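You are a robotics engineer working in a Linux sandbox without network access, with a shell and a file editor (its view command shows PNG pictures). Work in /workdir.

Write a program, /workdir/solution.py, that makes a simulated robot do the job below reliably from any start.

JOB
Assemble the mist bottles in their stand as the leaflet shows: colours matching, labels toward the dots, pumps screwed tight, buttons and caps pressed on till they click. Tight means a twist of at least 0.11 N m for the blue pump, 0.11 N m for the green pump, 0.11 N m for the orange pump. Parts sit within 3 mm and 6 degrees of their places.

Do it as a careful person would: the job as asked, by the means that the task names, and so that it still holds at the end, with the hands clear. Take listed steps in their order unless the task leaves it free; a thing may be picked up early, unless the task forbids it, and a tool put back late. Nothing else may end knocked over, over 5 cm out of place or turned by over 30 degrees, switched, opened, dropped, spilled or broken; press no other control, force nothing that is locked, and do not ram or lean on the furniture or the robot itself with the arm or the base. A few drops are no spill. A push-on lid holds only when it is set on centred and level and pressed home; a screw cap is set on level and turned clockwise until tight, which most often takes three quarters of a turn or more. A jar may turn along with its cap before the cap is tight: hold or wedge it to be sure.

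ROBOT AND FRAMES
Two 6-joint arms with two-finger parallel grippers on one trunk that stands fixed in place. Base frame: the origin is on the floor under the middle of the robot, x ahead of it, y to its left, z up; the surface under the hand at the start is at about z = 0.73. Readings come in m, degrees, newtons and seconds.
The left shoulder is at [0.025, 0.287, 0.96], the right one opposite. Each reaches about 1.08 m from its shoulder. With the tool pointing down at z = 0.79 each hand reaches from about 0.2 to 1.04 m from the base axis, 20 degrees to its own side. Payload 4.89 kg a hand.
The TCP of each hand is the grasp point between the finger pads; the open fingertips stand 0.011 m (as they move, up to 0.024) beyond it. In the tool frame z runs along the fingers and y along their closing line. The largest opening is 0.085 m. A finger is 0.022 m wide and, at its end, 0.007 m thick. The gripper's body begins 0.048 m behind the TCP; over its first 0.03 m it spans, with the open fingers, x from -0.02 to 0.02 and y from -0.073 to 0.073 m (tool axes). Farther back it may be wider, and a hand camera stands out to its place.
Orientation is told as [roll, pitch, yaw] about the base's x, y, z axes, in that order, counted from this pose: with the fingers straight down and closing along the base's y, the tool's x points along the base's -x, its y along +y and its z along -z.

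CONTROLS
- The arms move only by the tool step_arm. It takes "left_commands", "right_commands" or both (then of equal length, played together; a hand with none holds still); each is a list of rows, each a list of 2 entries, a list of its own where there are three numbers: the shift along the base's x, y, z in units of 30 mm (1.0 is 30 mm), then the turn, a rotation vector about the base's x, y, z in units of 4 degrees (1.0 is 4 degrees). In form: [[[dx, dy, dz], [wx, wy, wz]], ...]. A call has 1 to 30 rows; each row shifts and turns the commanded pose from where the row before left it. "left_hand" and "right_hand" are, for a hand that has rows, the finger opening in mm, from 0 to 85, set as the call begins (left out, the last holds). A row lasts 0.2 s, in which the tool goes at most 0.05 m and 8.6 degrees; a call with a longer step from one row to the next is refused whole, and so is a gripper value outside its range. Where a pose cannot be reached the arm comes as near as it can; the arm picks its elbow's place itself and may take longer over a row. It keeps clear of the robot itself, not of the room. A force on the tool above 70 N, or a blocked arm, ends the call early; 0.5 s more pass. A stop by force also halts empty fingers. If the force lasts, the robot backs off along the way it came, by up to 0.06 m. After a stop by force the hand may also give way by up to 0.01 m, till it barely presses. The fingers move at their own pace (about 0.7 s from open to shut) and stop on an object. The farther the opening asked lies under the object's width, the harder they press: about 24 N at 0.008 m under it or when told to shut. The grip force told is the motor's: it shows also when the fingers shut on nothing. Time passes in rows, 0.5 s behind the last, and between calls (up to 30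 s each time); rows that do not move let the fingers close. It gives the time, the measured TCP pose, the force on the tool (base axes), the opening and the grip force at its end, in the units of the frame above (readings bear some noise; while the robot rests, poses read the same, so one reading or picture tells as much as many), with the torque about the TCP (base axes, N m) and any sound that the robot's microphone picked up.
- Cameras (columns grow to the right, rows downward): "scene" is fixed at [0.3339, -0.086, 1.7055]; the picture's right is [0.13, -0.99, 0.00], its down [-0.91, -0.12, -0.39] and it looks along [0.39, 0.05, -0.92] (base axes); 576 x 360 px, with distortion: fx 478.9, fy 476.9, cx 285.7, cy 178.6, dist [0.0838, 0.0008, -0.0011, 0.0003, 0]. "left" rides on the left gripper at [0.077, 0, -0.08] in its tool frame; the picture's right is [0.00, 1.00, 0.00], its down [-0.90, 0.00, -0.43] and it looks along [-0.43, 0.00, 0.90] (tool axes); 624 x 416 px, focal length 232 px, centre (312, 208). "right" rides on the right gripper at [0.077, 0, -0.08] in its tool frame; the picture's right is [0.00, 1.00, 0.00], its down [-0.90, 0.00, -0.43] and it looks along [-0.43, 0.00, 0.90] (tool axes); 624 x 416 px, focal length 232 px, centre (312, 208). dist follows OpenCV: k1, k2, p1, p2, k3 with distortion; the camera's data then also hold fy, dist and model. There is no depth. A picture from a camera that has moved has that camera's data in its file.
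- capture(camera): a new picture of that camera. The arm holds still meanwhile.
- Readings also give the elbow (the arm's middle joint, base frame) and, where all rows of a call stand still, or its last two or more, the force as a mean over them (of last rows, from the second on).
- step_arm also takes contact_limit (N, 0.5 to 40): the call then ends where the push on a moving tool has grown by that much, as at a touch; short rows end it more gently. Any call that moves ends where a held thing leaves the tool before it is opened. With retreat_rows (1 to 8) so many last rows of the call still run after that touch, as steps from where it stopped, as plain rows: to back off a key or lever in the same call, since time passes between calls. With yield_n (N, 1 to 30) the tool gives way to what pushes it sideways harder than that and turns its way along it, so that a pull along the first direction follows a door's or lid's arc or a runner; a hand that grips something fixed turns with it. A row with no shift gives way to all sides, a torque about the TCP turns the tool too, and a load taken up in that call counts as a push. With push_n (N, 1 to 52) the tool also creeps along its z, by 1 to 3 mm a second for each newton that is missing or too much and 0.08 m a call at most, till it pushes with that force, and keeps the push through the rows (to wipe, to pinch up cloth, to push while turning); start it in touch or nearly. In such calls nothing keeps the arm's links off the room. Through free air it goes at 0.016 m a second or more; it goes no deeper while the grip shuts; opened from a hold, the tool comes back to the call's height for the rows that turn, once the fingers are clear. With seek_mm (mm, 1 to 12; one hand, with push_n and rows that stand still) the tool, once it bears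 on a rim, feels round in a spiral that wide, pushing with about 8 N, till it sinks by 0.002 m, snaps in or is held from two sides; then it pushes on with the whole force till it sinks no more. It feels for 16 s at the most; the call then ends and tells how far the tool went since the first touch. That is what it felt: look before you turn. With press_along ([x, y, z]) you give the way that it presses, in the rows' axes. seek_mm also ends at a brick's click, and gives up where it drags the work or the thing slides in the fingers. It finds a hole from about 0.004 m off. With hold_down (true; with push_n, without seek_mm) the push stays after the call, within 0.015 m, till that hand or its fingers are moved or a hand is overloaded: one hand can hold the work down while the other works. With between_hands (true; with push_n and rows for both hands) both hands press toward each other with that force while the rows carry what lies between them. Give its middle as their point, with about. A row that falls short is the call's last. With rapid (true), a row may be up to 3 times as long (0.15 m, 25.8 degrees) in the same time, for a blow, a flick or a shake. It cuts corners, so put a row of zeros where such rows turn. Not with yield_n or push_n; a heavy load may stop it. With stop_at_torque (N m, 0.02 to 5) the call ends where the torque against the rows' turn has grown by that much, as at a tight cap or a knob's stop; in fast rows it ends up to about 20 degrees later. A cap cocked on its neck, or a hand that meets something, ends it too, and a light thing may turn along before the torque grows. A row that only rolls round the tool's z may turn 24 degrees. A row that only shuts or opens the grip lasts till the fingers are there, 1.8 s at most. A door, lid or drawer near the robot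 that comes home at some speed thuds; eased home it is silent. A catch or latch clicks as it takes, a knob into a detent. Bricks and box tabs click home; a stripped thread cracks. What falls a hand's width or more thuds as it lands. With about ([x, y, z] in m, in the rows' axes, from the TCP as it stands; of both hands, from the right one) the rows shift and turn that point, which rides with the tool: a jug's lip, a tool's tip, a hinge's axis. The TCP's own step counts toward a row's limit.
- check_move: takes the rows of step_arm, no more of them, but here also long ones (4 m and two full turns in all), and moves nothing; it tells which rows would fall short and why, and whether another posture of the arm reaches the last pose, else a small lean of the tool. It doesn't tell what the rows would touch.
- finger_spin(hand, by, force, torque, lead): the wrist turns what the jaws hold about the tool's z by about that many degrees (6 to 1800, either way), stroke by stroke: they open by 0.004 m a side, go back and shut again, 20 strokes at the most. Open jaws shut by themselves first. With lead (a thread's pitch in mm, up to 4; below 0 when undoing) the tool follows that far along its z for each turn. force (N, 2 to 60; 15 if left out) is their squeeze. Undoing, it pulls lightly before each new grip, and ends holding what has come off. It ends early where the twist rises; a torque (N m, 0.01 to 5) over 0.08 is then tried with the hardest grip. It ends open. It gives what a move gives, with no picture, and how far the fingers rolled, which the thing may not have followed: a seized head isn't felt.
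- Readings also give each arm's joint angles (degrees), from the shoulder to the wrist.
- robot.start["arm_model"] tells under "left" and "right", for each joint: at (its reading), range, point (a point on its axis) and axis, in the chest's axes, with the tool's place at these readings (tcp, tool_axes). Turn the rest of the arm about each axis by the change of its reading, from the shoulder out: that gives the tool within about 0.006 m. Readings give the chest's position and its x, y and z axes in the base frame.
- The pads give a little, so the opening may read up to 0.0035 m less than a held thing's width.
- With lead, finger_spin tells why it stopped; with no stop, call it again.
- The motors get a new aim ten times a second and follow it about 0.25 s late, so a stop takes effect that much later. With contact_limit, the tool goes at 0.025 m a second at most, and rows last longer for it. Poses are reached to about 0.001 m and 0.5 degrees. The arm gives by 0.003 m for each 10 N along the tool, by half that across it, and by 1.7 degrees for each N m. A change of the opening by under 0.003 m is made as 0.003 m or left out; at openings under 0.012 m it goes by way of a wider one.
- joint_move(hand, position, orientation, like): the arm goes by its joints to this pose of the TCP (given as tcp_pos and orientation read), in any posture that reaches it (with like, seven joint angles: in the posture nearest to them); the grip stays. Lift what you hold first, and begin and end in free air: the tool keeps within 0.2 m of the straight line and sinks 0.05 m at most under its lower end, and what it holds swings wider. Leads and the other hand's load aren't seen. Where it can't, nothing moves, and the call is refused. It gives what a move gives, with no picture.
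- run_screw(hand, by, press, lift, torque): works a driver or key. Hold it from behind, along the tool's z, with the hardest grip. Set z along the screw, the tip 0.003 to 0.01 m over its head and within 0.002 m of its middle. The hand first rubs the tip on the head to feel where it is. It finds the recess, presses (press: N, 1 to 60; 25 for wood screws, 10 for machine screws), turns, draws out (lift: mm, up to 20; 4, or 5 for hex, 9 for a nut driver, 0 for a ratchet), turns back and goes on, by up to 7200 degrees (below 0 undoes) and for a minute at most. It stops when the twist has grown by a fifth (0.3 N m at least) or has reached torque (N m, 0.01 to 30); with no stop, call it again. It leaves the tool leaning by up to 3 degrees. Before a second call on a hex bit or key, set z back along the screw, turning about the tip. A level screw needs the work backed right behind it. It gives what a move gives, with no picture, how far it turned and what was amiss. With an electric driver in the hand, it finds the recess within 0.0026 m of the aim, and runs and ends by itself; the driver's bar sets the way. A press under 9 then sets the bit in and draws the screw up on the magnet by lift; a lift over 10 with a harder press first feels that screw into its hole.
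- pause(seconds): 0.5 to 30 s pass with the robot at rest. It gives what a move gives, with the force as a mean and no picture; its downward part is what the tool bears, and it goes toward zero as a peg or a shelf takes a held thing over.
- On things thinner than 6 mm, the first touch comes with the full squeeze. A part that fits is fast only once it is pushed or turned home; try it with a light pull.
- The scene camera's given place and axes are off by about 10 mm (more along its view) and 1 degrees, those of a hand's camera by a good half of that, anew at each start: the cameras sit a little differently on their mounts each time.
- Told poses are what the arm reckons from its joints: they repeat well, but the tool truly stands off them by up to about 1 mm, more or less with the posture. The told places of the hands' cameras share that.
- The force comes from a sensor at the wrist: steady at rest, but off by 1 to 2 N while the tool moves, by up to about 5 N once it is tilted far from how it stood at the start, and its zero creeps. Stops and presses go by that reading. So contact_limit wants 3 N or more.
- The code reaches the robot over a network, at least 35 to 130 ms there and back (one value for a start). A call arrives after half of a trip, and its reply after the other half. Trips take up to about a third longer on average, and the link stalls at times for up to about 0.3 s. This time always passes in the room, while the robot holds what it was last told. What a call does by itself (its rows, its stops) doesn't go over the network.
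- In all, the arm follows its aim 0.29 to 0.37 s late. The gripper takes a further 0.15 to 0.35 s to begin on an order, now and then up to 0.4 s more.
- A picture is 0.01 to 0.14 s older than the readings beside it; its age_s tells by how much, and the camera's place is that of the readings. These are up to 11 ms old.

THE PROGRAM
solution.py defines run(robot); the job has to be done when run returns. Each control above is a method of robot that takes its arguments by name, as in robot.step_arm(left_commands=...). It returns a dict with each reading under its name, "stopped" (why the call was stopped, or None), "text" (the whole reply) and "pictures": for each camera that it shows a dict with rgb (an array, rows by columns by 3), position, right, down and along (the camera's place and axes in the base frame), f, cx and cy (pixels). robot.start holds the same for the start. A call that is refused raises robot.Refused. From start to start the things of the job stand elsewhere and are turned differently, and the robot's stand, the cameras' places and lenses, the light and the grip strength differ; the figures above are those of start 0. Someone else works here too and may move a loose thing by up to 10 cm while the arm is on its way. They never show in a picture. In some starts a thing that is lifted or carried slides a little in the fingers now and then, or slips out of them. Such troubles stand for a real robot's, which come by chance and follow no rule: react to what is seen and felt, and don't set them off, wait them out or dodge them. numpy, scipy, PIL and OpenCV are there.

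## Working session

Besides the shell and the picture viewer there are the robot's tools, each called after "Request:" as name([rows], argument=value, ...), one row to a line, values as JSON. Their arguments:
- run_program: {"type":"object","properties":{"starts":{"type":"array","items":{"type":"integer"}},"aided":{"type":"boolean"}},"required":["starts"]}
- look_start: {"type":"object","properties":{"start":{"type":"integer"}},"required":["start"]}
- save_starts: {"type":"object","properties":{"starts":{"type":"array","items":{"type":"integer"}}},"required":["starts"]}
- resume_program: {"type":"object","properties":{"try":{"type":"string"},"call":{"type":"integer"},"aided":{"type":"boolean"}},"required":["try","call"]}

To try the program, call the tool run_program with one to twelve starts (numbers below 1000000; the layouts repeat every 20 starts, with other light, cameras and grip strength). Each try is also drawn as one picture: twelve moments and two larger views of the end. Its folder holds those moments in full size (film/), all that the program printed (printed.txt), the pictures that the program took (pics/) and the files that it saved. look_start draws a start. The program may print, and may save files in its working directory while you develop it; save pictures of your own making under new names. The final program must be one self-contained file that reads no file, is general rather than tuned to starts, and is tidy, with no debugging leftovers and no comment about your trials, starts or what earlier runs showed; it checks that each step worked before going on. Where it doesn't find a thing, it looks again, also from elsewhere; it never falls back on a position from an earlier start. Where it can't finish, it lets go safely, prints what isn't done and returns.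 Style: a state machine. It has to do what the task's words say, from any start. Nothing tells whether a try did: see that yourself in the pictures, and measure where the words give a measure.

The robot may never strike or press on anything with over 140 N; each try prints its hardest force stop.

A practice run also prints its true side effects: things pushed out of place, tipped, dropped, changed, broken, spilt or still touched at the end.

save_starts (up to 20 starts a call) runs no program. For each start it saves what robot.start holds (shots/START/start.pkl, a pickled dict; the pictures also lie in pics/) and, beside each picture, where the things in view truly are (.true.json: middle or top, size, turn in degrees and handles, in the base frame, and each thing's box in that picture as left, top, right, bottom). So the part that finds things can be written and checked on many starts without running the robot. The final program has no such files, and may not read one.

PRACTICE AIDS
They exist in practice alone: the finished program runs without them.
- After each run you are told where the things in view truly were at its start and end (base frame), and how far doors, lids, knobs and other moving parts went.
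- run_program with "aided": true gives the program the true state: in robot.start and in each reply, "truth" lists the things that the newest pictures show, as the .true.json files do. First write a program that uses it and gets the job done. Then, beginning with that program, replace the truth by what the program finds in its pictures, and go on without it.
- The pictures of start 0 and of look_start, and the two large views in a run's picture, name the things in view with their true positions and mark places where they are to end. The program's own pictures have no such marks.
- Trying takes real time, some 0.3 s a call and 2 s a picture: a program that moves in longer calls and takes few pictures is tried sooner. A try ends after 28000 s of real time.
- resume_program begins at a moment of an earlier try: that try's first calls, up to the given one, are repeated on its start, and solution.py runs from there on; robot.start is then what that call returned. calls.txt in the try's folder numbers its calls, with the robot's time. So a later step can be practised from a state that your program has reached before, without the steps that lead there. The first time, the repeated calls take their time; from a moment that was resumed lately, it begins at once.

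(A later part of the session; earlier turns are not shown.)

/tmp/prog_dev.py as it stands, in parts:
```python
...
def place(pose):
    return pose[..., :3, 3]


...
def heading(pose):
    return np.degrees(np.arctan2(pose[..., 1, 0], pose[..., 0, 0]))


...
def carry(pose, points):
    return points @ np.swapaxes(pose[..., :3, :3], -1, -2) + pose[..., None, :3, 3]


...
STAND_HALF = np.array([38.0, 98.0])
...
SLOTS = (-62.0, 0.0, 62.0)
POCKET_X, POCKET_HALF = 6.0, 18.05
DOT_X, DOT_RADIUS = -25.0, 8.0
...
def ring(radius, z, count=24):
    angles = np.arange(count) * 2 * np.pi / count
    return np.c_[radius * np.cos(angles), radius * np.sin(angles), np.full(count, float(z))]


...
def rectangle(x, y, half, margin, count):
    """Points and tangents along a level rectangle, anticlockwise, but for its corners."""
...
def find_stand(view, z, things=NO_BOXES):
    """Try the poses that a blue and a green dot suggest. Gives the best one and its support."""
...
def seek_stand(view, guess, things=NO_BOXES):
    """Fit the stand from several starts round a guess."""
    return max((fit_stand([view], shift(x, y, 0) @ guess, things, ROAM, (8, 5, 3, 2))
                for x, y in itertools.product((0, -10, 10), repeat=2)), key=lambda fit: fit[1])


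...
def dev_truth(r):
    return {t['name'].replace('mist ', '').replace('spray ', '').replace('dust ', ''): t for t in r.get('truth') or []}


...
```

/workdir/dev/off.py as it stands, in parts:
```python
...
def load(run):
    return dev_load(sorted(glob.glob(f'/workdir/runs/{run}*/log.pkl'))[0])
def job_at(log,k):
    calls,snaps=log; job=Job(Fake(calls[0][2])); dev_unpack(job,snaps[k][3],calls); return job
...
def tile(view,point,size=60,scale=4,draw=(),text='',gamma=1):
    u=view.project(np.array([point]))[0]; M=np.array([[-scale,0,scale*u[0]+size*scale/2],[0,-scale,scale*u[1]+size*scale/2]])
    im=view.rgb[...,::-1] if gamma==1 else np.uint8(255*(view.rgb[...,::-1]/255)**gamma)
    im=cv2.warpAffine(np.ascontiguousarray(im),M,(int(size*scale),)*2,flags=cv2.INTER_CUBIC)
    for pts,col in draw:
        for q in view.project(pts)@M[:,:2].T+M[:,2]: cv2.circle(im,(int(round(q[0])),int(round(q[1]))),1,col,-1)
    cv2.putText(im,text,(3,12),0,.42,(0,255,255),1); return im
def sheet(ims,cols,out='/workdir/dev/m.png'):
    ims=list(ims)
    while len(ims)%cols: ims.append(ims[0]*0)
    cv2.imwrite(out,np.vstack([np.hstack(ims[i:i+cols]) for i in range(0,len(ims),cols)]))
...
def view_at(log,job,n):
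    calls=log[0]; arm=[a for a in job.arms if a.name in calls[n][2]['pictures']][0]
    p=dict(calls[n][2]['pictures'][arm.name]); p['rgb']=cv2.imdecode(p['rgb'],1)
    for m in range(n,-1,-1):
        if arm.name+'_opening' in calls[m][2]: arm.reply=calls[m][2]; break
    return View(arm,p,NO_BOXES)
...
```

Request:
run_program(starts=[13,14,15,17,20,21,22,23,24,25,26,31], aided=true)

```text
start 13: the program ran to its end; ended at 721 s after 240 calls; force stops 0; side effects: none; picture: runs/017_start13/film.png
truly, at the start (base frame, m): blue mist bottle middle [0.459, 0.181, 0.795], turned 22.0 degrees; green mist bottle middle [0.724, 0.081, 0.795], turned 157.0 degrees; orange mist bottle middle [0.696, 0.181, 0.795], turned 110.0 degrees; blue pump middle [0.7, -0.38, 0.807], turned -90.0 degrees; blue spray button middle [0.487, -0.392, 0.749], turned -117.0 degrees; blue dust cap middle [0.555, -0.348, 0.753], turned 0.0 degrees; green pump middle [0.7, -0.27, 0.807], turned -90.0 degrees; green spray button middle [0.542, -0.386, 0.749], turned 127.0 degrees; green dust cap middle [0.485, -0.084, 0.753], turned 165.0 degrees; orange pump middle [0.7, -0.325, 0.807], turned -90.0 degrees; orange spray button middle [0.567, 0.024, 0.749], turned -41.0 degrees; orange dust cap middle [0.746, -0.351, 0.753], turned 127.0 degrees; bottle stand middle [0.569, -0.1, 0.76], turned -90.0 degrees; mist bottle board middle [0.615, -0.1, 0.78], turned -90.0 degrees; mist bottle leaflet middle [0.883, -0.1, 0.863], turned -90.0 degrees
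truly, at the end (base frame, m): blue mist bottle middle [0.574, -0.038, 0.803], turned -91.0 degrees; green mist bottle middle [0.575, -0.1, 0.803], turned -91.0 degrees; orange mist bottle middle [0.575, -0.162, 0.803], turned -91.0 degrees; blue pump middle [0.574, -0.038, 0.82], turned -64.0 degrees; blue spray button middle [0.487, -0.392, 0.749], turned -117.0 degrees; blue dust cap middle [0.555, -0.346, 0.753], turned 90.0 degrees; green pump middle [0.575, -0.1, 0.82], turned -119.0 degrees; green spray button middle [0.542, -0.386, 0.749], turned 127.0 degrees; green dust cap middle [0.485, -0.087, 0.753], turned -106.0 degrees; orange pump middle [0.575, -0.162, 0.82], turned -30.0 degrees; orange spray button middle [0.567, 0.024, 0.749], turned -41.0 degrees; orange dust cap middle [0.744, -0.353, 0.753], turned -145.0 degrees; bottle stand middle [0.569, -0.1, 0.76], turned -90.0 degrees; mist bottle board middle [0.615, -0.1, 0.78], turned -90.0 degrees; mist bottle leaflet middle [0.883, -0.1, 0.863], turned -90.0 degrees
{'green bottle': 1, 'blue pump': 0}
[74] FIT: the left arm was stopped: stopped: the held thing left the tool
The green bottle has slipped out of the fingers.
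[165] SCREW: the left arm did not arrive
[192] SCREW: the left arm did not arrive
[207] PICK: the right arm was stopped: stopped: the held thing left the tool
The blue pump has slipped out of the fingers.
[236] SCREW: the left arm did not arrive
t=721 real=1344 cpu=120 calls=240

start 14: the program ran to its end; ended at 611 s after 209 calls; force stops 0; side effects: none; picture: runs/017_start14/film.png
truly, at the start (base frame, m): blue mist bottle middle [0.568, 0.294, 0.795], turned -18.0 degrees; green mist bottle middle [0.668, 0.159, 0.795], turned 21.0 degrees; orange mist bottle middle [0.568, 0.139, 0.795], turned 53.0 degrees; blue pump middle [0.7, -0.28, 0.807], turned -90.0 degrees; blue spray button middle [0.491, 0.1, 0.749], turned -109.0 degrees; blue dust cap middle [0.5, -0.098, 0.753], turned -142.0 degrees; green pump middle [0.7, -0.17, 0.807], turned -90.0 degrees; green spray button middle [0.569, -0.127, 0.749], turned -144.0 degrees; green dust cap middle [0.659, -0.254, 0.753], turned -11.0 degrees; orange pump middle [0.7, -0.225, 0.807], turned -90.0 degrees; orange spray button middle [0.473, -0.171, 0.749], turned 87.0 degrees; orange dust cap middle [0.597, -0.372, 0.741], turned -75.0 degrees; bottle stand middle [0.569, 0.0, 0.76], turned -90.0 degrees; mist bottle board middle [0.615, 0.0, 0.78], turned -90.0 degrees; mist bottle leaflet middle [0.883, 0.0, 0.863], turned -90.0 degrees
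truly, at the end (base frame, m): blue mist bottle middle [0.576, 0.061, 0.803], turned -90.0 degrees; green mist bottle middle [0.576, -0.001, 0.803], turned -90.0 degrees; orange mist bottle middle [0.576, -0.063, 0.803], turned -90.0 degrees; blue pump middle [0.576, 0.061, 0.82], turned -68.0 degrees; blue spray button middle [0.491, 0.099, 0.749], turned -109.0 degrees; blue dust cap middle [0.498, -0.098, 0.753], turned 133.0 degrees; green pump middle [0.576, -0.001, 0.82], turned -81.0 degrees; green spray button middle [0.569, -0.128, 0.749], turned -144.0 degrees; green dust cap middle [0.659, -0.257, 0.753], turned -101.0 degrees; orange pump middle [0.576, -0.063, 0.82], turned -123.0 degrees; orange spray button middle [0.473, -0.172, 0.749], turned 87.0 degrees; orange dust cap middle [0.597, -0.372, 0.741], turned -75.0 degrees; bottle stand middle [0.57, -0.001, 0.76], turned -90.0 degrees; mist bottle board middle [0.615, -0.001, 0.78], turned -90.0 degrees; mist bottle leaflet middle [0.883, 0.0, 0.863], turned -90.0 degrees
truly, parts that move: light switch rocker turns from -7 (shut) to 7 (open) degrees: 7 at the start, 7 to 7 on the way, 7 at the end
{'blue bottle': 1, 'green pump': 0}
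[84] FIT: the left arm was stopped: stopped: the held thing left the tool
The blue bottle has slipped out of the fingers.
[121] PICK: the right arm was stopped: stopped: the held thing left the tool
The green pump has slipped out of the fingers.
solution.py:740: RuntimeWarning: invalid value encountered in log
  dots[colour] = points[np.abs(np.log(areas / (np.pi * DOT_RADIUS ** 2))) < 0.8]
t=611 real=1179 cpu=76 calls=209

start 15: the program ran to its end; ended at 667 s after 241 calls; force stops 0; side effects: none; picture: runs/017_start15/film.png
truly, at the start (base frame, m): blue mist bottle middle [0.648, 0.216, 0.795], turned -84.0 degrees; green mist bottle middle [0.837, 0.115, 0.795], turned 55.0 degrees; orange mist bottle middle [0.728, 0.203, 0.795], turned 111.0 degrees; blue pump middle [0.8, -0.33, 0.807], turned -90.0 degrees; blue spray button middle [0.567, -0.098, 0.749], turned 161.0 degrees; blue dust cap middle [0.629, -0.176, 0.753], turned 177.0 degrees; green pump middle [0.8, -0.22, 0.807], turned -90.0 degrees; green spray button middle [0.667, -0.21, 0.749], turned 85.0 degrees; green dust cap middle [0.41, -0.057, 0.741], turned 169.0 degrees; orange pump middle [0.8, -0.275, 0.807], turned -90.0 degrees; orange spray button middle [0.658, -0.242, 0.749], turned 100.0 degrees; orange dust cap middle [0.657, -0.279, 0.753], turned -122.0 degrees; bottle stand middle [0.669, -0.05, 0.76], turned -90.0 degrees; mist bottle board middle [0.715, -0.05, 0.78], turned -90.0 degrees
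truly, at the end (base frame, m): blue mist bottle middle [0.674, 0.012, 0.803], turned -91.0 degrees; green mist bottle middle [0.675, -0.05, 0.803], turned -90.0 degrees; orange mist bottle middle [0.675, -0.112, 0.803], turned -90.0 degrees; blue pump middle [0.674, 0.012, 0.82], turned -78.0 degrees; blue spray button middle [0.568, -0.098, 0.749], turned 161.0 degrees; blue dust cap middle [0.63, -0.174, 0.753], turned 88.0 degrees; green pump middle [0.675, -0.05, 0.82], turned -125.0 degrees; green spray button middle [0.668, -0.21, 0.749], turned 85.0 degrees; green dust cap middle [0.41, -0.057, 0.741], turned 169.0 degrees; orange pump middle [0.675, -0.112, 0.833], turned -99.0 degrees; orange spray button middle [0.659, -0.242, 0.749], turned 100.0 degrees; orange dust cap middle [0.656, -0.279, 0.753], turned 158.0 degrees; bottle stand middle [0.669, -0.05, 0.76], turned -90.0 degrees; mist bottle board middle [0.716, -0.05, 0.78], turned -90.0 degrees; mist bottle leaflet middle [0.983, -0.05, 0.863], turned -90.0 degrees
truly, parts that move: light switch rocker turns from -7 (shut) to 7 (open) degrees: 7 at the start, 7 to 7 on the way, 7 at the end
{'green bottle': 1, 'orange pump': 1}
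[84] FIT: the left arm was stopped: stopped: the held thing left the tool
The green bottle has slipped out of the fingers.
[137] SCREW: the left arm did not arrive
[153] FIT: the right arm was stopped: stopped: the held thing left the tool
The orange pump has slipped out of the fingers.
[180] SCREW: the left arm did not arrive
There is no room to take the orange pump.
The orange pump is not where it was seen.
The orange pump was not found.
The orange pump was not found.
t=667 real=1167 cpu=95 calls=241

start 17: the program ran to its end; ended at 609 s after 207 calls; force stops 0; side effects: none; picture: runs/017_start17/film.png
truly, at the start (base frame, m): blue mist bottle middle [0.709, 0.273, 0.795], turned 67.0 degrees; green mist bottle middle [0.681, 0.179, 0.795], turned 147.0 degrees; orange mist bottle middle [0.456, 0.234, 0.795], turned -35.0 degrees; blue pump middle [0.7, -0.28, 0.807], turned -90.0 degrees; blue spray button middle [0.518, -0.245, 0.749], turned 91.0 degrees; blue dust cap middle [0.461, 0.144, 0.753], turned 137.0 degrees; green pump middle [0.7, -0.17, 0.807], turned -90.0 degrees; green spray button middle [0.52, -0.339, 0.737], turned 33.0 degrees; green dust cap middle [0.5, -0.171, 0.753], turned 157.0 degrees; orange pump middle [0.7, -0.225, 0.807], turned -90.0 degrees; orange spray button middle [0.764, -0.229, 0.749], turned -72.0 degrees; orange dust cap middle [0.472, -0.29, 0.753], turned 140.0 degrees; bottle stand middle [0.569, 0.0, 0.76], turned -90.0 degrees; mist bottle board middle [0.615, 0.0, 0.78], turned -90.0 degrees
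truly, at the end (base frame, m): blue mist bottle middle [0.574, 0.061, 0.803], turned -90.0 degrees; green mist bottle middle [0.575, -0.001, 0.803], turned -90.0 degrees; orange mist bottle middle [0.575, -0.062, 0.803], turned -89.0 degrees; blue pump middle [0.574, 0.061, 0.82], turned -77.0 degrees; blue spray button middle [0.518, -0.246, 0.749], turned 91.0 degrees; blue dust cap middle [0.459, 0.145, 0.753], turned 138.0 degrees; green pump middle [0.575, -0.001, 0.82], turned -123.0 degrees; green spray button middle [0.52, -0.339, 0.737], turned 33.0 degrees; green dust cap middle [0.498, -0.171, 0.753], turned 156.0 degrees; orange pump middle [0.575, -0.062, 0.82], turned -116.0 degrees; orange spray button middle [0.764, -0.23, 0.749], turned -72.0 degrees; orange dust cap middle [0.47, -0.29, 0.753], turned 140.0 degrees; bottle stand middle [0.569, -0.001, 0.76], turned -90.0 degrees; mist bottle board middle [0.615, -0.001, 0.78], turned -90.0 degrees; mist bottle leaflet middle [0.883, 0.0, 0.863], turned -90.0 degrees
truly, parts that move: light switch rocker turns from -7 (shut) to 7 (open) degrees: 7 at the start, 7 to 7 on the way, 7 at the end
{'green bottle': 1, 'blue pump': 0}
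[65] FIT: the left arm was stopped: stopped: the held thing left the tool
The green bottle has slipped out of the fingers.
[175] PICK: the right arm was stopped: stopped: the held thing left the tool
The blue pump has slipped out of the fingers.
t=609 real=1167 cpu=71 calls=207

start 20: the program ran to its end; ended at 698 s after 225 calls; force stops 0; side effects: none; picture: runs/017_start20/film.png
truly, at the start (base frame, m): blue mist bottle middle [0.744, 0.267, 0.795], turned 159.0 degrees; green mist bottle middle [0.85, 0.142, 0.795], turned -95.0 degrees; orange mist bottle middle [0.826, 0.228, 0.795], turned -68.0 degrees; blue pump middle [0.8, -0.28, 0.807], turned -90.0 degrees; blue spray button middle [0.595, -0.036, 0.749], turned 77.0 degrees; blue dust cap middle [0.56, -0.362, 0.741], turned -92.0 degrees; green pump middle [0.8, -0.17, 0.807], turned -90.0 degrees; green spray button middle [0.873, -0.325, 0.749], turned -97.0 degrees; green dust cap middle [0.585, -0.255, 0.753], turned 88.0 degrees; orange pump middle [0.8, -0.225, 0.807], turned -90.0 degrees; orange spray button middle [0.635, -0.288, 0.749], turned -135.0 degrees; orange dust cap middle [0.728, -0.289, 0.753], turned 173.0 degrees; bottle stand middle [0.669, 0.0, 0.76], turned -90.0 degrees; mist bottle board middle [0.715, 0.0, 0.78], turned -90.0 degrees
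truly, at the end (base frame, m): blue mist bottle middle [0.671, 0.062, 0.803], turned -90.0 degrees; green mist bottle middle [0.672, 0.0, 0.803], turned -88.0 degrees; orange mist bottle middle [0.673, -0.062, 0.803], turned -89.0 degrees; blue pump middle [0.671, 0.062, 0.82], turned -87.0 degrees; blue spray button middle [0.596, -0.037, 0.749], turned 77.0 degrees; blue dust cap middle [0.56, -0.362, 0.741], turned -92.0 degrees; green pump middle [0.672, 0.0, 0.82], turned -115.0 degrees; green spray button middle [0.874, -0.326, 0.749], turned -97.0 degrees; green dust cap middle [0.583, -0.256, 0.753], turned 176.0 degrees; orange pump middle [0.673, -0.062, 0.82], turned -127.0 degrees; orange spray button middle [0.636, -0.289, 0.749], turned -135.0 degrees; orange dust cap middle [0.729, -0.288, 0.753], turned 83.0 degrees; bottle stand middle [0.666, 0.0, 0.76], turned -90.0 degrees; mist bottle board middle [0.716, -0.001, 0.78], turned -90.0 degrees; mist bottle leaflet middle [0.983, 0.0, 0.863], turned -90.0 degrees
{'orange bottle': 0, 'blue pump': 0}
[50] FIT: the blue bottle does not go in
The blue bottle has slid in the fingers.
[96] PICK: the left arm was stopped: stopped: the held thing left the tool
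The orange bottle has slipped out of the fingers.
[147] SCREW: the left arm did not arrive
[174] SCREW: the left arm did not arrive
[189] PICK: the right arm was stopped: stopped: the held thing left the tool
The blue pump has slipped out of the fingers.
[219] SCREW: the left arm did not arrive
solution.py:740: RuntimeWarning: invalid value encountered in log
  dots[colour] = points[np.abs(np.log(areas / (np.pi * DOT_RADIUS ** 2))) < 0.8]
t=698 real=1315 cpu=80 calls=225

start 21: the program ran to its end; ended at 629 s after 207 calls; force stops 0; side effects: none; picture: runs/017_start21/film.png
truly, at the start (base frame, m): blue mist bottle middle [0.711, 0.275, 0.795], turned 116.0 degrees; green mist bottle middle [0.716, -0.094, 0.795], turned -163.0 degrees; orange mist bottle middle [0.468, 0.026, 0.795], turned -73.0 degrees; blue pump middle [0.7, -0.28, 0.807], turned -90.0 degrees; blue spray button middle [0.672, -0.315, 0.749], turned -32.0 degrees; blue dust cap middle [0.554, -0.142, 0.753], turned -97.0 degrees; green pump middle [0.7, -0.17, 0.807], turned -90.0 degrees; green spray button middle [0.528, -0.196, 0.749], turned 111.0 degrees; green dust cap middle [0.657, -0.264, 0.753], turned 143.0 degrees; orange pump middle [0.7, -0.225, 0.807], turned -90.0 degrees; orange spray button middle [0.505, 0.114, 0.749], turned -39.0 degrees; orange dust cap middle [0.404, -0.075, 0.741], turned 1.0 degrees; bottle stand middle [0.569, 0.0, 0.76], turned -90.0 degrees; mist bottle board middle [0.615, 0.0, 0.78], turned -90.0 degrees; mist bottle leaflet middle [0.883, 0.0, 0.863], turned -90.0 degrees
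truly, at the end (base frame, m): blue mist bottle middle [0.572, 0.062, 0.803], turned -90.0 degrees; green mist bottle middle [0.573, 0.0, 0.803], turned -87.0 degrees; orange mist bottle middle [0.574, -0.062, 0.803], turned -87.0 degrees; blue pump middle [0.572, 0.062, 0.82], turned -68.0 degrees; blue spray button middle [0.672, -0.316, 0.749], turned -32.0 degrees; green pump middle [0.573, 0.0, 0.82], turned -74.0 degrees; green spray button middle [0.528, -0.197, 0.749], turned 111.0 degrees; green dust cap middle [0.655, -0.267, 0.753], turned -140.0 degrees; orange pump middle [0.574, -0.062, 0.82], turned -125.0 degrees; orange spray button middle [0.505, 0.113, 0.749], turned -39.0 degrees; bottle stand middle [0.567, -0.001, 0.76], turned -89.0 degrees; mist bottle board middle [0.615, -0.001, 0.78], turned -90.0 degrees; mist bottle leaflet middle [0.883, 0.0, 0.863], turned -90.0 degrees
{'blue bottle': 1, 'green pump': 0}
[82] FIT: the left arm was stopped: stopped: the held thing left the tool
The blue bottle has slipped out of the fingers.
[123] PICK: the right arm was stopped: stopped: the held thing left the tool
The green pump has slipped out of the fingers.
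t=629 real=1274 cpu=69 calls=207

start 22: the program ran to its end; ended at 590 s after 206 calls; force stops 0; side effects: none; picture: runs/017_start22/film.png
truly, at the start (base frame, m): blue mist bottle middle [0.591, 0.242, 0.795], turned 121.0 degrees; green mist bottle middle [0.671, 0.141, 0.795], turned 125.0 degrees; orange mist bottle middle [0.727, 0.199, 0.795], turned 92.0 degrees; blue pump middle [0.7, -0.33, 0.807], turned -90.0 degrees; blue spray button middle [0.463, -0.151, 0.749], turned 176.0 degrees; blue dust cap middle [0.508, -0.233, 0.753], turned -123.0 degrees; green pump middle [0.7, -0.22, 0.807], turned -90.0 degrees; green spray button middle [0.425, -0.331, 0.737], turned -169.0 degrees; green dust cap middle [0.578, -0.376, 0.753], turned 160.0 degrees; orange pump middle [0.7, -0.275, 0.807], turned -90.0 degrees; orange dust cap middle [0.762, -0.291, 0.753], turned -176.0 degrees; bottle stand middle [0.569, -0.05, 0.76], turned -90.0 degrees; mist bottle board middle [0.615, -0.05, 0.78], turned -90.0 degrees; mist bottle leaflet middle [0.883, -0.05, 0.863], turned -90.0 degrees
truly, at the end (base frame, m): blue mist bottle middle [0.574, 0.012, 0.803], turned -90.0 degrees; green mist bottle middle [0.574, -0.049, 0.803], turned -89.0 degrees; orange mist bottle middle [0.574, -0.111, 0.803], turned -88.0 degrees; blue pump middle [0.574, 0.012, 0.82], turned -79.0 degrees; blue spray button middle [0.463, -0.151, 0.749], turned 176.0 degrees; blue dust cap middle [0.508, -0.233, 0.753], turned -123.0 degrees; green pump middle [0.574, -0.049, 0.82], turned -70.0 degrees; green spray button middle [0.425, -0.331, 0.737], turned -169.0 degrees; green dust cap middle [0.578, -0.376, 0.753], turned 160.0 degrees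; orange pump middle [0.574, -0.111, 0.82], turned -33.0 degrees; orange spray button middle [0.738, -0.325, 0.749], turned 131.0 degrees; orange dust cap middle [0.763, -0.291, 0.753], turned -176.0 degrees; bottle stand middle [0.568, -0.049, 0.76], turned -90.0 degrees; mist bottle board middle [0.615, -0.05, 0.78], turned -90.0 degrees; mist bottle leaflet middle [0.883, -0.05, 0.863], turned -90.0 degrees
truly, parts that move: light switch rocker turns from -7 (shut) to 7 (open) degrees: 7 at the start, 7 to 7 on the way, 7 at the end
{'orange bottle': 1, 'green pump': 0}
[83] FIT: the left arm was stopped: stopped: the held thing left the tool
The orange bottle has slipped out of the fingers.
[122] PICK: the right arm was stopped: stopped: the held thing left the tool
The green pump has slipped out of the fingers.
t=590 real=1153 cpu=69 calls=206

start 23: the program ran to its end; ended at 550 s after 191 calls; force stops 0; side effects: none; picture: runs/017_start23/film.png
truly, at the start (base frame, m): blue mist bottle middle [0.664, 0.358, 0.795], turned -133.0 degrees; green mist bottle middle [0.737, 0.123, 0.795], turned 38.0 degrees; orange mist bottle middle [0.738, 0.314, 0.795], turned 137.0 degrees; blue pump middle [0.75, -0.23, 0.807], turned -90.0 degrees; blue spray button middle [0.816, -0.231, 0.749], turned 46.0 degrees; blue dust cap middle [0.599, -0.255, 0.753], turned 161.0 degrees; green pump middle [0.75, -0.12, 0.807], turned -90.0 degrees; green spray button middle [0.492, -0.085, 0.737], turned -43.0 degrees; green dust cap middle [0.487, -0.138, 0.744], turned -168.0 degrees; orange pump middle [0.75, -0.175, 0.807], turned -90.0 degrees; orange spray button middle [0.536, 0.212, 0.749], turned -70.0 degrees; orange dust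 cap middle [0.513, -0.175, 0.753], turned 120.0 degrees; bottle stand middle [0.619, 0.05, 0.76], turned -90.0 degrees; mist bottle board middle [0.665, 0.05, 0.78], turned -90.0 degrees; mist bottle leaflet middle [0.933, 0.05, 0.863], turned -90.0 degrees
truly, at the end (base frame, m): blue mist bottle middle [0.621, 0.21, 0.759], turned -121.0 degrees; green mist bottle middle [0.623, 0.048, 0.803], turned -89.0 degrees; orange mist bottle middle [0.624, -0.014, 0.803], turned -91.0 degrees; blue pump middle [0.75, -0.23, 0.807], turned -90.0 degrees; blue spray button middle [0.816, -0.231, 0.749], turned 46.0 degrees; blue dust cap middle [0.598, -0.254, 0.753], turned 161.0 degrees; green pump middle [0.623, 0.048, 0.82], turned -121.0 degrees; green spray button middle [0.492, -0.085, 0.737], turned -43.0 degrees; green dust cap middle [0.487, -0.138, 0.744], turned -168.0 degrees; orange pump middle [0.624, -0.014, 0.82], turned -88.0 degrees; orange spray button middle [0.536, 0.212, 0.749], turned -70.0 degrees; orange dust cap middle [0.512, -0.173, 0.753], turned 121.0 degrees; bottle stand middle [0.617, 0.048, 0.76], turned -90.0 degrees; mist bottle board middle [0.665, 0.05, 0.78], turned -90.0 degrees; mist bottle leaflet middle [0.933, 0.05, 0.863], turned -90.0 degrees
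{'blue bottle': 1, 'blue pump': 0}
[65] FIT: the left arm was stopped: stopped: the held thing left the tool
The blue bottle has slipped out of the fingers.
[80] FIT: the left arm was stopped: stopped in row 13 (left hand): the held thing left the tool; the commanded pose is now the measured one
The orange bottle has slipped out of the fingers.
The blue bottle is not where it was seen.
[91] SURVEY: the left arm finds no free way
[92] SURVEY: the left arm finds no free way
[93] SURVEY: the left arm finds no free way
[94] SURVEY: the left arm finds no free way
[95] SURVEY: the left arm finds no free way
[96] SURVEY: the left arm finds no free way
[97] SURVEY: the left arm finds no free way
[98] SURVEY: the left arm finds no free way
[99] SURVEY: the left arm finds no free way
[100] SURVEY: the left arm finds no free way
[101] SURVEY: the left arm finds no free way
[102] SURVEY: the left arm finds no free way
[103] SURVEY: the left arm finds no free way
The orange bottle has slid in the fingers.
The orange bottle has slid in the fingers.
The green pump has slid in the fingers.
t=550 real=1107 cpu=81 calls=191

start 24: the program ran to its end; ended at 944 s after 400 calls; force stops 1, the hardest at 80 N; side effects: none; picture: runs/017_start24/film.png
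truly, at the start (base frame, m): blue mist bottle middle [0.566, 0.279, 0.795], turned 167.0 degrees; green mist bottle middle [0.755, 0.165, 0.795], turned -21.0 degrees; orange mist bottle middle [0.412, 0.244, 0.747], turned 83.0 degrees; blue pump middle [0.75, -0.23, 0.807], turned -90.0 degrees; blue spray button middle [0.598, -0.253, 0.749], turned 171.0 degrees; blue dust cap middle [0.539, -0.255, 0.753], turned -112.0 degrees; green pump middle [0.75, -0.12, 0.807], turned -90.0 degrees; green spray button middle [0.625, -0.087, 0.749], turned -67.0 degrees; green dust cap middle [0.711, -0.31, 0.744], turned -101.0 degrees; orange pump middle [0.75, -0.175, 0.807], turned -90.0 degrees; orange spray button middle [0.515, -0.115, 0.749], turned -71.0 degrees; orange dust cap middle [0.689, -0.185, 0.753], turned -105.0 degrees; bottle stand middle [0.619, 0.05, 0.76], turned -90.0 degrees; mist bottle board middle [0.665, 0.05, 0.78], turned -90.0 degrees; mist bottle leaflet middle [0.933, 0.05, 0.863], turned -90.0 degrees
truly, at the end (base frame, m): blue mist bottle middle [0.581, 0.116, 0.803], turned -79.0 degrees; green mist bottle middle [0.71, 0.229, 0.759], turned -90.0 degrees; orange mist bottle middle [0.606, -0.005, 0.803], turned -79.0 degrees; blue pump middle [0.646, 0.249, 0.754], turned -89.0 degrees; blue spray button middle [0.598, -0.253, 0.749], turned 171.0 degrees; blue dust cap middle [0.538, -0.258, 0.753], turned -108.0 degrees; green pump middle [0.75, -0.12, 0.807], turned -90.0 degrees; green spray button middle [0.625, -0.087, 0.749], turned -67.0 degrees; green dust cap middle [0.711, -0.31, 0.744], turned -101.0 degrees; orange pump middle [0.606, -0.005, 0.82], turned -110.0 degrees; orange spray button middle [0.515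, -0.115, 0.749], turned -71.0 degrees; orange dust cap middle [0.688, -0.187, 0.753], turned -109.0 degrees
{'green bottle': 1, 'blue pump': 1}
[122] FIT: the left arm was stopped: stopped: the held thing left the tool
The green bottle has slipped out of the fingers.
[164] SET_DOWN: the green bottle met something on its way down
[172] SET_DOWN: the green bottle met something on its way down
The green bottle is not where it was seen.
[190] SURVEY: the left arm finds no free way
[191] SURVEY: the left arm finds no free way
[192] SURVEY: the left arm finds no free way
[193] SURVEY: the left arm finds no free way
[194] SURVEY: the left arm finds no free way
[195] SURVEY: the left arm finds no free way
[196] SURVEY: the left arm finds no free way
[197] SURVEY: the left arm finds no free way
[198] SURVEY: the left arm finds no free way
[227] SCREW: the left arm did not arrive
[243] FIT: the right arm was stopped: stopped: the held thing left the tool
The blue pump has slipped out of the fingers.
The blue pump is not where it was seen.
[261] SET_DOWN: the left arm was stopped: stopped in row 16 (left hand): the force on the tool passed its limit at 80 N (the readings are from after the stop); the commanded pose is now the measured one
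The blue pump has slid in the fingers.
solution.py:740: RuntimeWarning: invalid value encountered in log
  dots[colour] = points[np.abs(np.log(areas / (np.pi * DOT_RADIUS ** 2))) < 0.8]
[331] FIT: the blue pump does not go in
[345] FIT: the blue pump does not go in
[359] FIT: the blue pump does not go in
[373] FIT: the blue pump does not go in
[387] FIT: the blue pump does not go in
The blue pump has slid in the fingers.
Not done: green bottle, blue pump, green pump, blue button, green button, orange button, blue cap, green cap, orange cap
t=944 real=1652 cpu=137 calls=400

start 25: the program ran to its end; ended at 83 s after 38 calls; force stops 0; side effects: none; picture: runs/017_start25/film.png
truly, at the start (base frame, m): blue mist bottle middle [0.534, 0.267, 0.795], turned 116.0 degrees; green mist bottle middle [0.796, 0.026, 0.795], turned 127.0 degrees; orange mist bottle middle [0.574, 0.447, 0.747], turned 91.0 degrees; blue pump middle [0.75, -0.23, 0.807], turned -90.0 degrees; blue spray button middle [0.539, 0.133, 0.749], turned 28.0 degrees; blue dust cap middle [0.576, -0.232, 0.753], turned 154.0 degrees; green pump middle [0.75, -0.12, 0.807], turned -90.0 degrees; green spray button middle [0.52, -0.199, 0.749], turned -34.0 degrees; green dust cap middle [0.509, -0.272, 0.753], turned 152.0 degrees; orange pump middle [0.75, -0.175, 0.807], turned -90.0 degrees; orange spray button middle [0.547, 0.034, 0.749], turned -81.0 degrees; orange dust cap middle [0.629, -0.235, 0.753], turned 164.0 degrees; bottle stand middle [0.619, 0.05, 0.76], turned -90.0 degrees; mist bottle board middle [0.665, 0.05, 0.78], turned -90.0 degrees; mist bottle leaflet middle [0.933, 0.05, 0.863], turned -90.0 degrees
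truly, at the end (base frame, m): blue mist bottle middle [0.534, 0.267, 0.795], turned 116.0 degrees; green mist bottle middle [0.796, 0.026, 0.795], turned 127.0 degrees; orange mist bottle middle [0.574, 0.447, 0.747], turned 91.0 degrees; blue pump middle [0.75, -0.23, 0.807], turned -90.0 degrees; blue spray button middle [0.539, 0.133, 0.749], turned 28.0 degrees; blue dust cap middle [0.576, -0.232, 0.753], turned 154.0 degrees; green pump middle [0.75, -0.12, 0.807], turned -90.0 degrees; green spray button middle [0.52, -0.199, 0.749], turned -34.0 degrees; green dust cap middle [0.509, -0.272, 0.753], turned 152.0 degrees; orange pump middle [0.75, -0.175, 0.807], turned -90.0 degrees; orange spray button middle [0.547, 0.034, 0.749], turned -81.0 degrees; orange dust cap middle [0.629, -0.235, 0.753], turned 164.0 degrees
{'orange bottle': 0, 'blue pump': 1}
The board and the stand were not found.
Not done: blue bottle, green bottle, orange bottle, blue pump, green pump, orange pump, blue button, green button, orange button, blue cap, green cap, orange cap
t=82 real=133 cpu=16 calls=38

start 26: the program ran to its end; ended at 641 s after 222 calls; force stops 0; side effects: none; picture: runs/017_start26/film.png
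truly, at the start (base frame, m): blue mist bottle middle [0.732, 0.247, 0.795], turned 178.0 degrees; green mist bottle middle [0.794, 0.15, 0.795], turned 84.0 degrees; orange mist bottle middle [0.524, -0.021, 0.795], turned -136.0 degrees; blue pump middle [0.75, -0.33, 0.807], turned -90.0 degrees; blue spray button middle [0.513, -0.342, 0.749], turned 77.0 degrees; blue dust cap middle [0.51, -0.13, 0.753], turned -113.0 degrees; green pump middle [0.75, -0.22, 0.807], turned -90.0 degrees; green spray button middle [0.583, -0.186, 0.749], turned 57.0 degrees; green dust cap middle [0.79, -0.408, 0.744], turned -84.0 degrees; orange pump middle [0.75, -0.275, 0.807], turned -90.0 degrees; orange spray button middle [0.593, -0.247, 0.749], turned -130.0 degrees; orange dust cap middle [0.671, -0.308, 0.753], turned 128.0 degrees; bottle stand middle [0.619, -0.05, 0.76], turned -90.0 degrees; mist bottle board middle [0.665, -0.05, 0.78], turned -90.0 degrees
truly, at the end (base frame, m): blue mist bottle middle [0.625, 0.011, 0.803], turned -90.0 degrees; green mist bottle middle [0.626, -0.051, 0.803], turned -91.0 degrees; orange mist bottle middle [0.625, -0.113, 0.803], turned -89.0 degrees; blue pump middle [0.625, 0.011, 0.82], turned -71.0 degrees; blue spray button middle [0.513, -0.343, 0.749], turned 77.0 degrees; blue dust cap middle [0.507, -0.129, 0.753], turned 164.0 degrees; green pump middle [0.626, -0.051, 0.82], turned -119.0 degrees; green spray button middle [0.583, -0.187, 0.749], turned 57.0 degrees; green dust cap middle [0.79, -0.408, 0.744], turned -84.0 degrees; orange pump middle [0.625, -0.113, 0.82], turned -124.0 degrees; orange spray button middle [0.593, -0.248, 0.749], turned -130.0 degrees; orange dust cap middle [0.669, -0.31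, 0.753], turned -145.0 degrees; bottle stand middle [0.619, -0.051, 0.76], turned -90.0 degrees; mist bottle board middle [0.665, -0.051, 0.78], turned -90.0 degrees; mist bottle leaflet middle [0.933, -0.05, 0.863], turned -90.0 degrees
{'green bottle': 0, 'orange pump': 1}
[78] PICK: the left arm was stopped: stopped: the held thing left the tool
The green bottle has slipped out of the fingers.
The blue bottle has slid in the fingers.
[148] SCREW: the left arm did not arrive
[164] FIT: the right arm was stopped: stopped: the held thing left the tool
The orange pump has slipped out of the fingers.
[191] SCREW: the left arm did not arrive
[218] SCREW: the left arm did not arrive
t=641 real=1210 cpu=75 calls=222

start 31: the program ran to its end; ended at 715 s after 239 calls; force stops 0; side effects: none; picture: runs/017_start31/film.png
truly, at the start (base frame, m): blue mist bottle middle [0.694, 0.303, 0.795], turned -102.0 degrees; green mist bottle middle [0.746, 0.015, 0.795], turned -86.0 degrees; orange mist bottle middle [0.465, 0.069, 0.795], turned -155.0 degrees; blue pump middle [0.7, -0.28, 0.807], turned -90.0 degrees; blue spray button middle [0.631, -0.249, 0.749], turned -106.0 degrees; blue dust cap middle [0.521, -0.224, 0.753], turned 13.0 degrees; green pump middle [0.7, -0.17, 0.807], turned -90.0 degrees; green spray button middle [0.554, -0.302, 0.749], turned 178.0 degrees; green dust cap middle [0.796, -0.298, 0.741], turned -4.0 degrees; orange pump middle [0.7, -0.225, 0.807], turned -90.0 degrees; orange dust cap middle [0.486, -0.044, 0.753], turned 30.0 degrees; bottle stand middle [0.569, 0.0, 0.76], turned -90.0 degrees; mist bottle board middle [0.615, 0.0, 0.78], turned -90.0 degrees; mist bottle leaflet middle [0.883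, 0.0, 0.863], turned -90.0 degrees
truly, at the end (base frame, m): blue mist bottle middle [0.575, 0.061, 0.803], turned -90.0 degrees; green mist bottle middle [0.576, 0.0, 0.803], turned -90.0 degrees; orange mist bottle middle [0.576, -0.062, 0.803], turned -91.0 degrees; blue pump middle [0.575, 0.061, 0.82], turned -70.0 degrees; blue spray button middle [0.631, -0.249, 0.749], turned -106.0 degrees; blue dust cap middle [0.521, -0.222, 0.753], turned 102.0 degrees; green pump middle [0.576, 0.0, 0.82], turned -117.0 degrees; green spray button middle [0.554, -0.302, 0.749], turned 178.0 degrees; green dust cap middle [0.796, -0.298, 0.741], turned -4.0 degrees; orange pump middle [0.576, -0.062, 0.82], turned 88.0 degrees; orange spray button middle [0.745, -0.249, 0.749], turned -173.0 degrees; orange dust cap middle [0.485, -0.043, 0.753], turned 119.0 degrees; bottle stand middle [0.569, 0.0, 0.76], turned -90.0 degrees; mist bottle board middle [0.615, 0.0, 0.78], turned -90.0 degrees; mist bottle leaflet middle [0.883, 0.0, 0.863], turned -90.0 degrees
truly, parts that move: light switch rocker turns from -7 (shut) to 7 (open) degrees: 7 at the start, 7 to 7 on the way, 7 at the end
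{'blue bottle': 0, 'orange pump': 1}
[81] PICK: the left arm was stopped: stopped: the held thing left the tool
The blue bottle has slipped out of the fingers.
[145] FIT: the right arm was stopped: stopped: the held thing left the tool
The orange pump has slipped out of the fingers.
solution.py:740: RuntimeWarning: invalid value encountered in log
  dots[colour] = points[np.abs(np.log(areas / (np.pi * DOT_RADIUS ** 2))) < 0.8]
t=714 real=1276 cpu=87 calls=239
```

```bash
cd /workdir/dev; cat > pc.py <<'E'
# pc.py RUN a b : print calls
from off import *
log=load(sys.argv[1]);calls=log[0]
for n in range(int(sys.argv[2]),min(int(sys.argv[3])+1,len(calls))):
    name,kw,d=calls[n];o={k:v for k,v in kw.items() if 'commands' not in k}
    a='left' if 'left_commands' in kw or kw.get('hand')=='left' or kw.get('camera')=='left' else 'right'
    rows=np.array(kw.get(a+'_commands',np.zeros((0,2,3))))
    print(n,name[:7],a[0],len(rows),(30*rows[:,0].sum(0)).round(1),o,'->',*([(1000*np.array(d[a+'_tcp_pos'])).round(1),np.array(d[a+'_orientation']),np.array(d[a+'_contact_force']),d[a+'_opening']] if a+'_tcp_pos' in d else []),str(d.get('stopped') or '')[:70],d.get('heard') or '')
    for p in sys.argv[4:]:
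        t=dev_truth(d).get(p)
        if t: print('         ',p,1000*np.array(t['centre']),t['yaw'],t['tilt'])
E
python pc.py 017_start13 157 167; cat ../runs/017_start25/notes.txt
```

```text
157 step_ar l 12 [  87.1 -472.5 -178.3] {'left_hand': 20.0} -> [487.2 -22.6 852.1] [ -0.1 -54.7   0.1] [ 3.5 -1.1 -3.2] 0.0205  
158 step_ar l 2 [ 36.9   0.  -38.8] {} -> [524.4 -22.1 813.6] [ -0.3 -54.7   0.2] [ 2.5 -1.5 -2.3] 0.0205  
159 step_ar l 8 [  0.   0. -18.] {'contact_limit': 5.0} -> [524.3 -22.1 800.8] [ -0.3 -55.1   0.2] [ 2.9 -1.9 -2.2] 0.0205 stopped in row 8 (left hand): the force on the tool changed by as much 
160 step_ar l 3 [ 0.   0.  -5.9] {'contact_limit': 5.0} -> [524.3 -22.1 800.8] [ -0.3 -55.    0.2] [ 3.1 -1.7 -1.9] 0.0205 stopped in row 3 (left hand): the force on the tool changed by as much 
161 step_ar l 5 [0. 0. 0.] {'push_n': 26.0, 'press_along': [0, 0, -1], 'hold_down': True} -> [523.8 -22.1 800.3] [ -0.5 -56.4   0.5] [ 2.4 -0.5 24.5] 0.0205  
162 finger_ r 0 [0. 0. 0.] {'hand': 'right', 'by': 1080, 'lead': 3.0, 'torque': 0.22} -> [ 575.  -100.5  871.5] [ 0.3  0.9 -6.1] [ 0.1 -0.5 -0.8] 0.0384 the twist at the wrist rose to the torque asked for 
163 step_ar r 1 [0. 0. 0.] {'right_hand': 35.6} -> [ 574.6 -100.5  871.8] [ 0.3  0.9 -6.1] [ 0.2 -0.7 -0.6] 0.0357  
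164 step_ar r 1 [ 0.7 -0.3 45. ] {} -> [ 575.4 -100.9  916.5] [ 0.3  0.9 -6.1] [-0.2 -0.6 -1.1] 0.0357  
165 step_ar l 2 [-37.4  -0.1  51.4] {} -> [487.5 -22.2 838.5] [ -0.2 -55.    0.3] [ 3.  -2.1 -3.2] 0.0205  
166 step_ar r 1 [0. 0. 0.] {} -> [ 575.7 -100.7  916.1] [ 0.3  0.9 -6.1] [ 0.   0.1 -1.2] 0.0357  
167 step_ar l 12 [-88.2 472.5 191.5] {} -> [ 398.7  450.3 1031.1] [-0.5 -0.2 -0.2] [1.1 0.1 0.4] 0.0205  
[0] t=0 real=0 cpu=1 FIND_BOARD  left
[4] t=5 real=11 cpu=4 CALIBRATE  left
    [17] calibrated 7 0.12 [613.11  55.27 778.59] -0.31 [0.45 1.65 4.35]
[17] t=32 real=42 cpu=7 FIND_BOARD  left
[21] t=44 real=62 cpu=10 CALIBRATE  left
    [34] calibrated 7 0.14 [612.96  56.13 775.46] 0.66 [1.42 3.53 5.96]
[34] t=70 real=110 cpu=13 FIND_BOARD  left
[38] t=82 real=133 cpu=16 FIND_BOARD  left
[38] t=82 real=133 cpu=16 FINISH  left
```

```bash
cd /workdir/dev; cat > t44.py <<'E'
from off import *
log=load(sys.argv[1]);calls,snaps=log
job=job_at(log,1);w=job.world;print('board',place(w.board),'stand',place(w.stand),heading(w.stand))
views=[view_at(log,job,n) for n in range(1,18) if calls[n][0]=='capture']
pts=np.concatenate([rectangle(0,0,STAND_HALF,11,20)[0]]+[ring(8,0,12)+(DOT_X,s,0) for s in SLOTS]+[rectangle(POCKET_X,s,np.full(2,POCKET_HALF),4,6)[0] for s in SLOTS])
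ims=[]
for v in views:
    a=seek_stand(v,w.stand);print(v.arm.name,place(a[0]),heading(a[0]).round(1),a[1].round(2), 'find',[(place(f[0]),f[1]) if f[0] is not None else None for f in [find_stand(v,778.)]])
    ims.append(tile(v,place(w.stand),240,1.5,[(carry(w.stand,pts),(0,0,255)),(carry(a[0],pts),(0,255,0))],v.arm.name))
sheet(ims,4)
E
python t44.py 017_start25
```

```text
board [656.  60. 742.] stand [609.61  60.59 777.18] 0.3468302066708947
left [609.65  60.55 777.11] 0.3 0.88 find [(array([609.61,  60.59, 777.18]), np.float64(0.8743409587102154))]
right [610.2   46.3  773.64] 0.0 0.81 find [(array([610.16,  46.27, 773.69]), np.float64(0.8102455555952137))]
left [605.94  57.11 778.37] 0.6 0.9 find [(array([605.95,  57.11, 778.37]), np.float64(0.8959892319373323))]
left [610.73  57.01 784.09] 0.7 0.86 find [(array([610.72,  57.01, 784.1 ]), np.float64(0.8599097713062384))]
left [609.14  49.32 780.73] 0.5 0.43 find [None]
left [623.21  62.69 776.33] 1.1 0.91 find [(array([623.22,  62.69, 776.34]), np.float64(0.9073053493691218))]
left [604.75  59.95 790.32] 0.3 0.48 find [(array([625.65,  60.08, 790.51]), np.float64(0.8557350023432818))]
left [619.2   49.01 779.8 ] 0.8 0.41 find [(array([633.14,  49.25, 779.79]), np.float64(0.92657217223265))]/tmp/prog_dev.py:740: RuntimeWarning: invalid value encountered in log
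  dots[colour] = points[np.abs(np.log(areas / (np.pi * DOT_RADIUS ** 2))) < 0.8]
```

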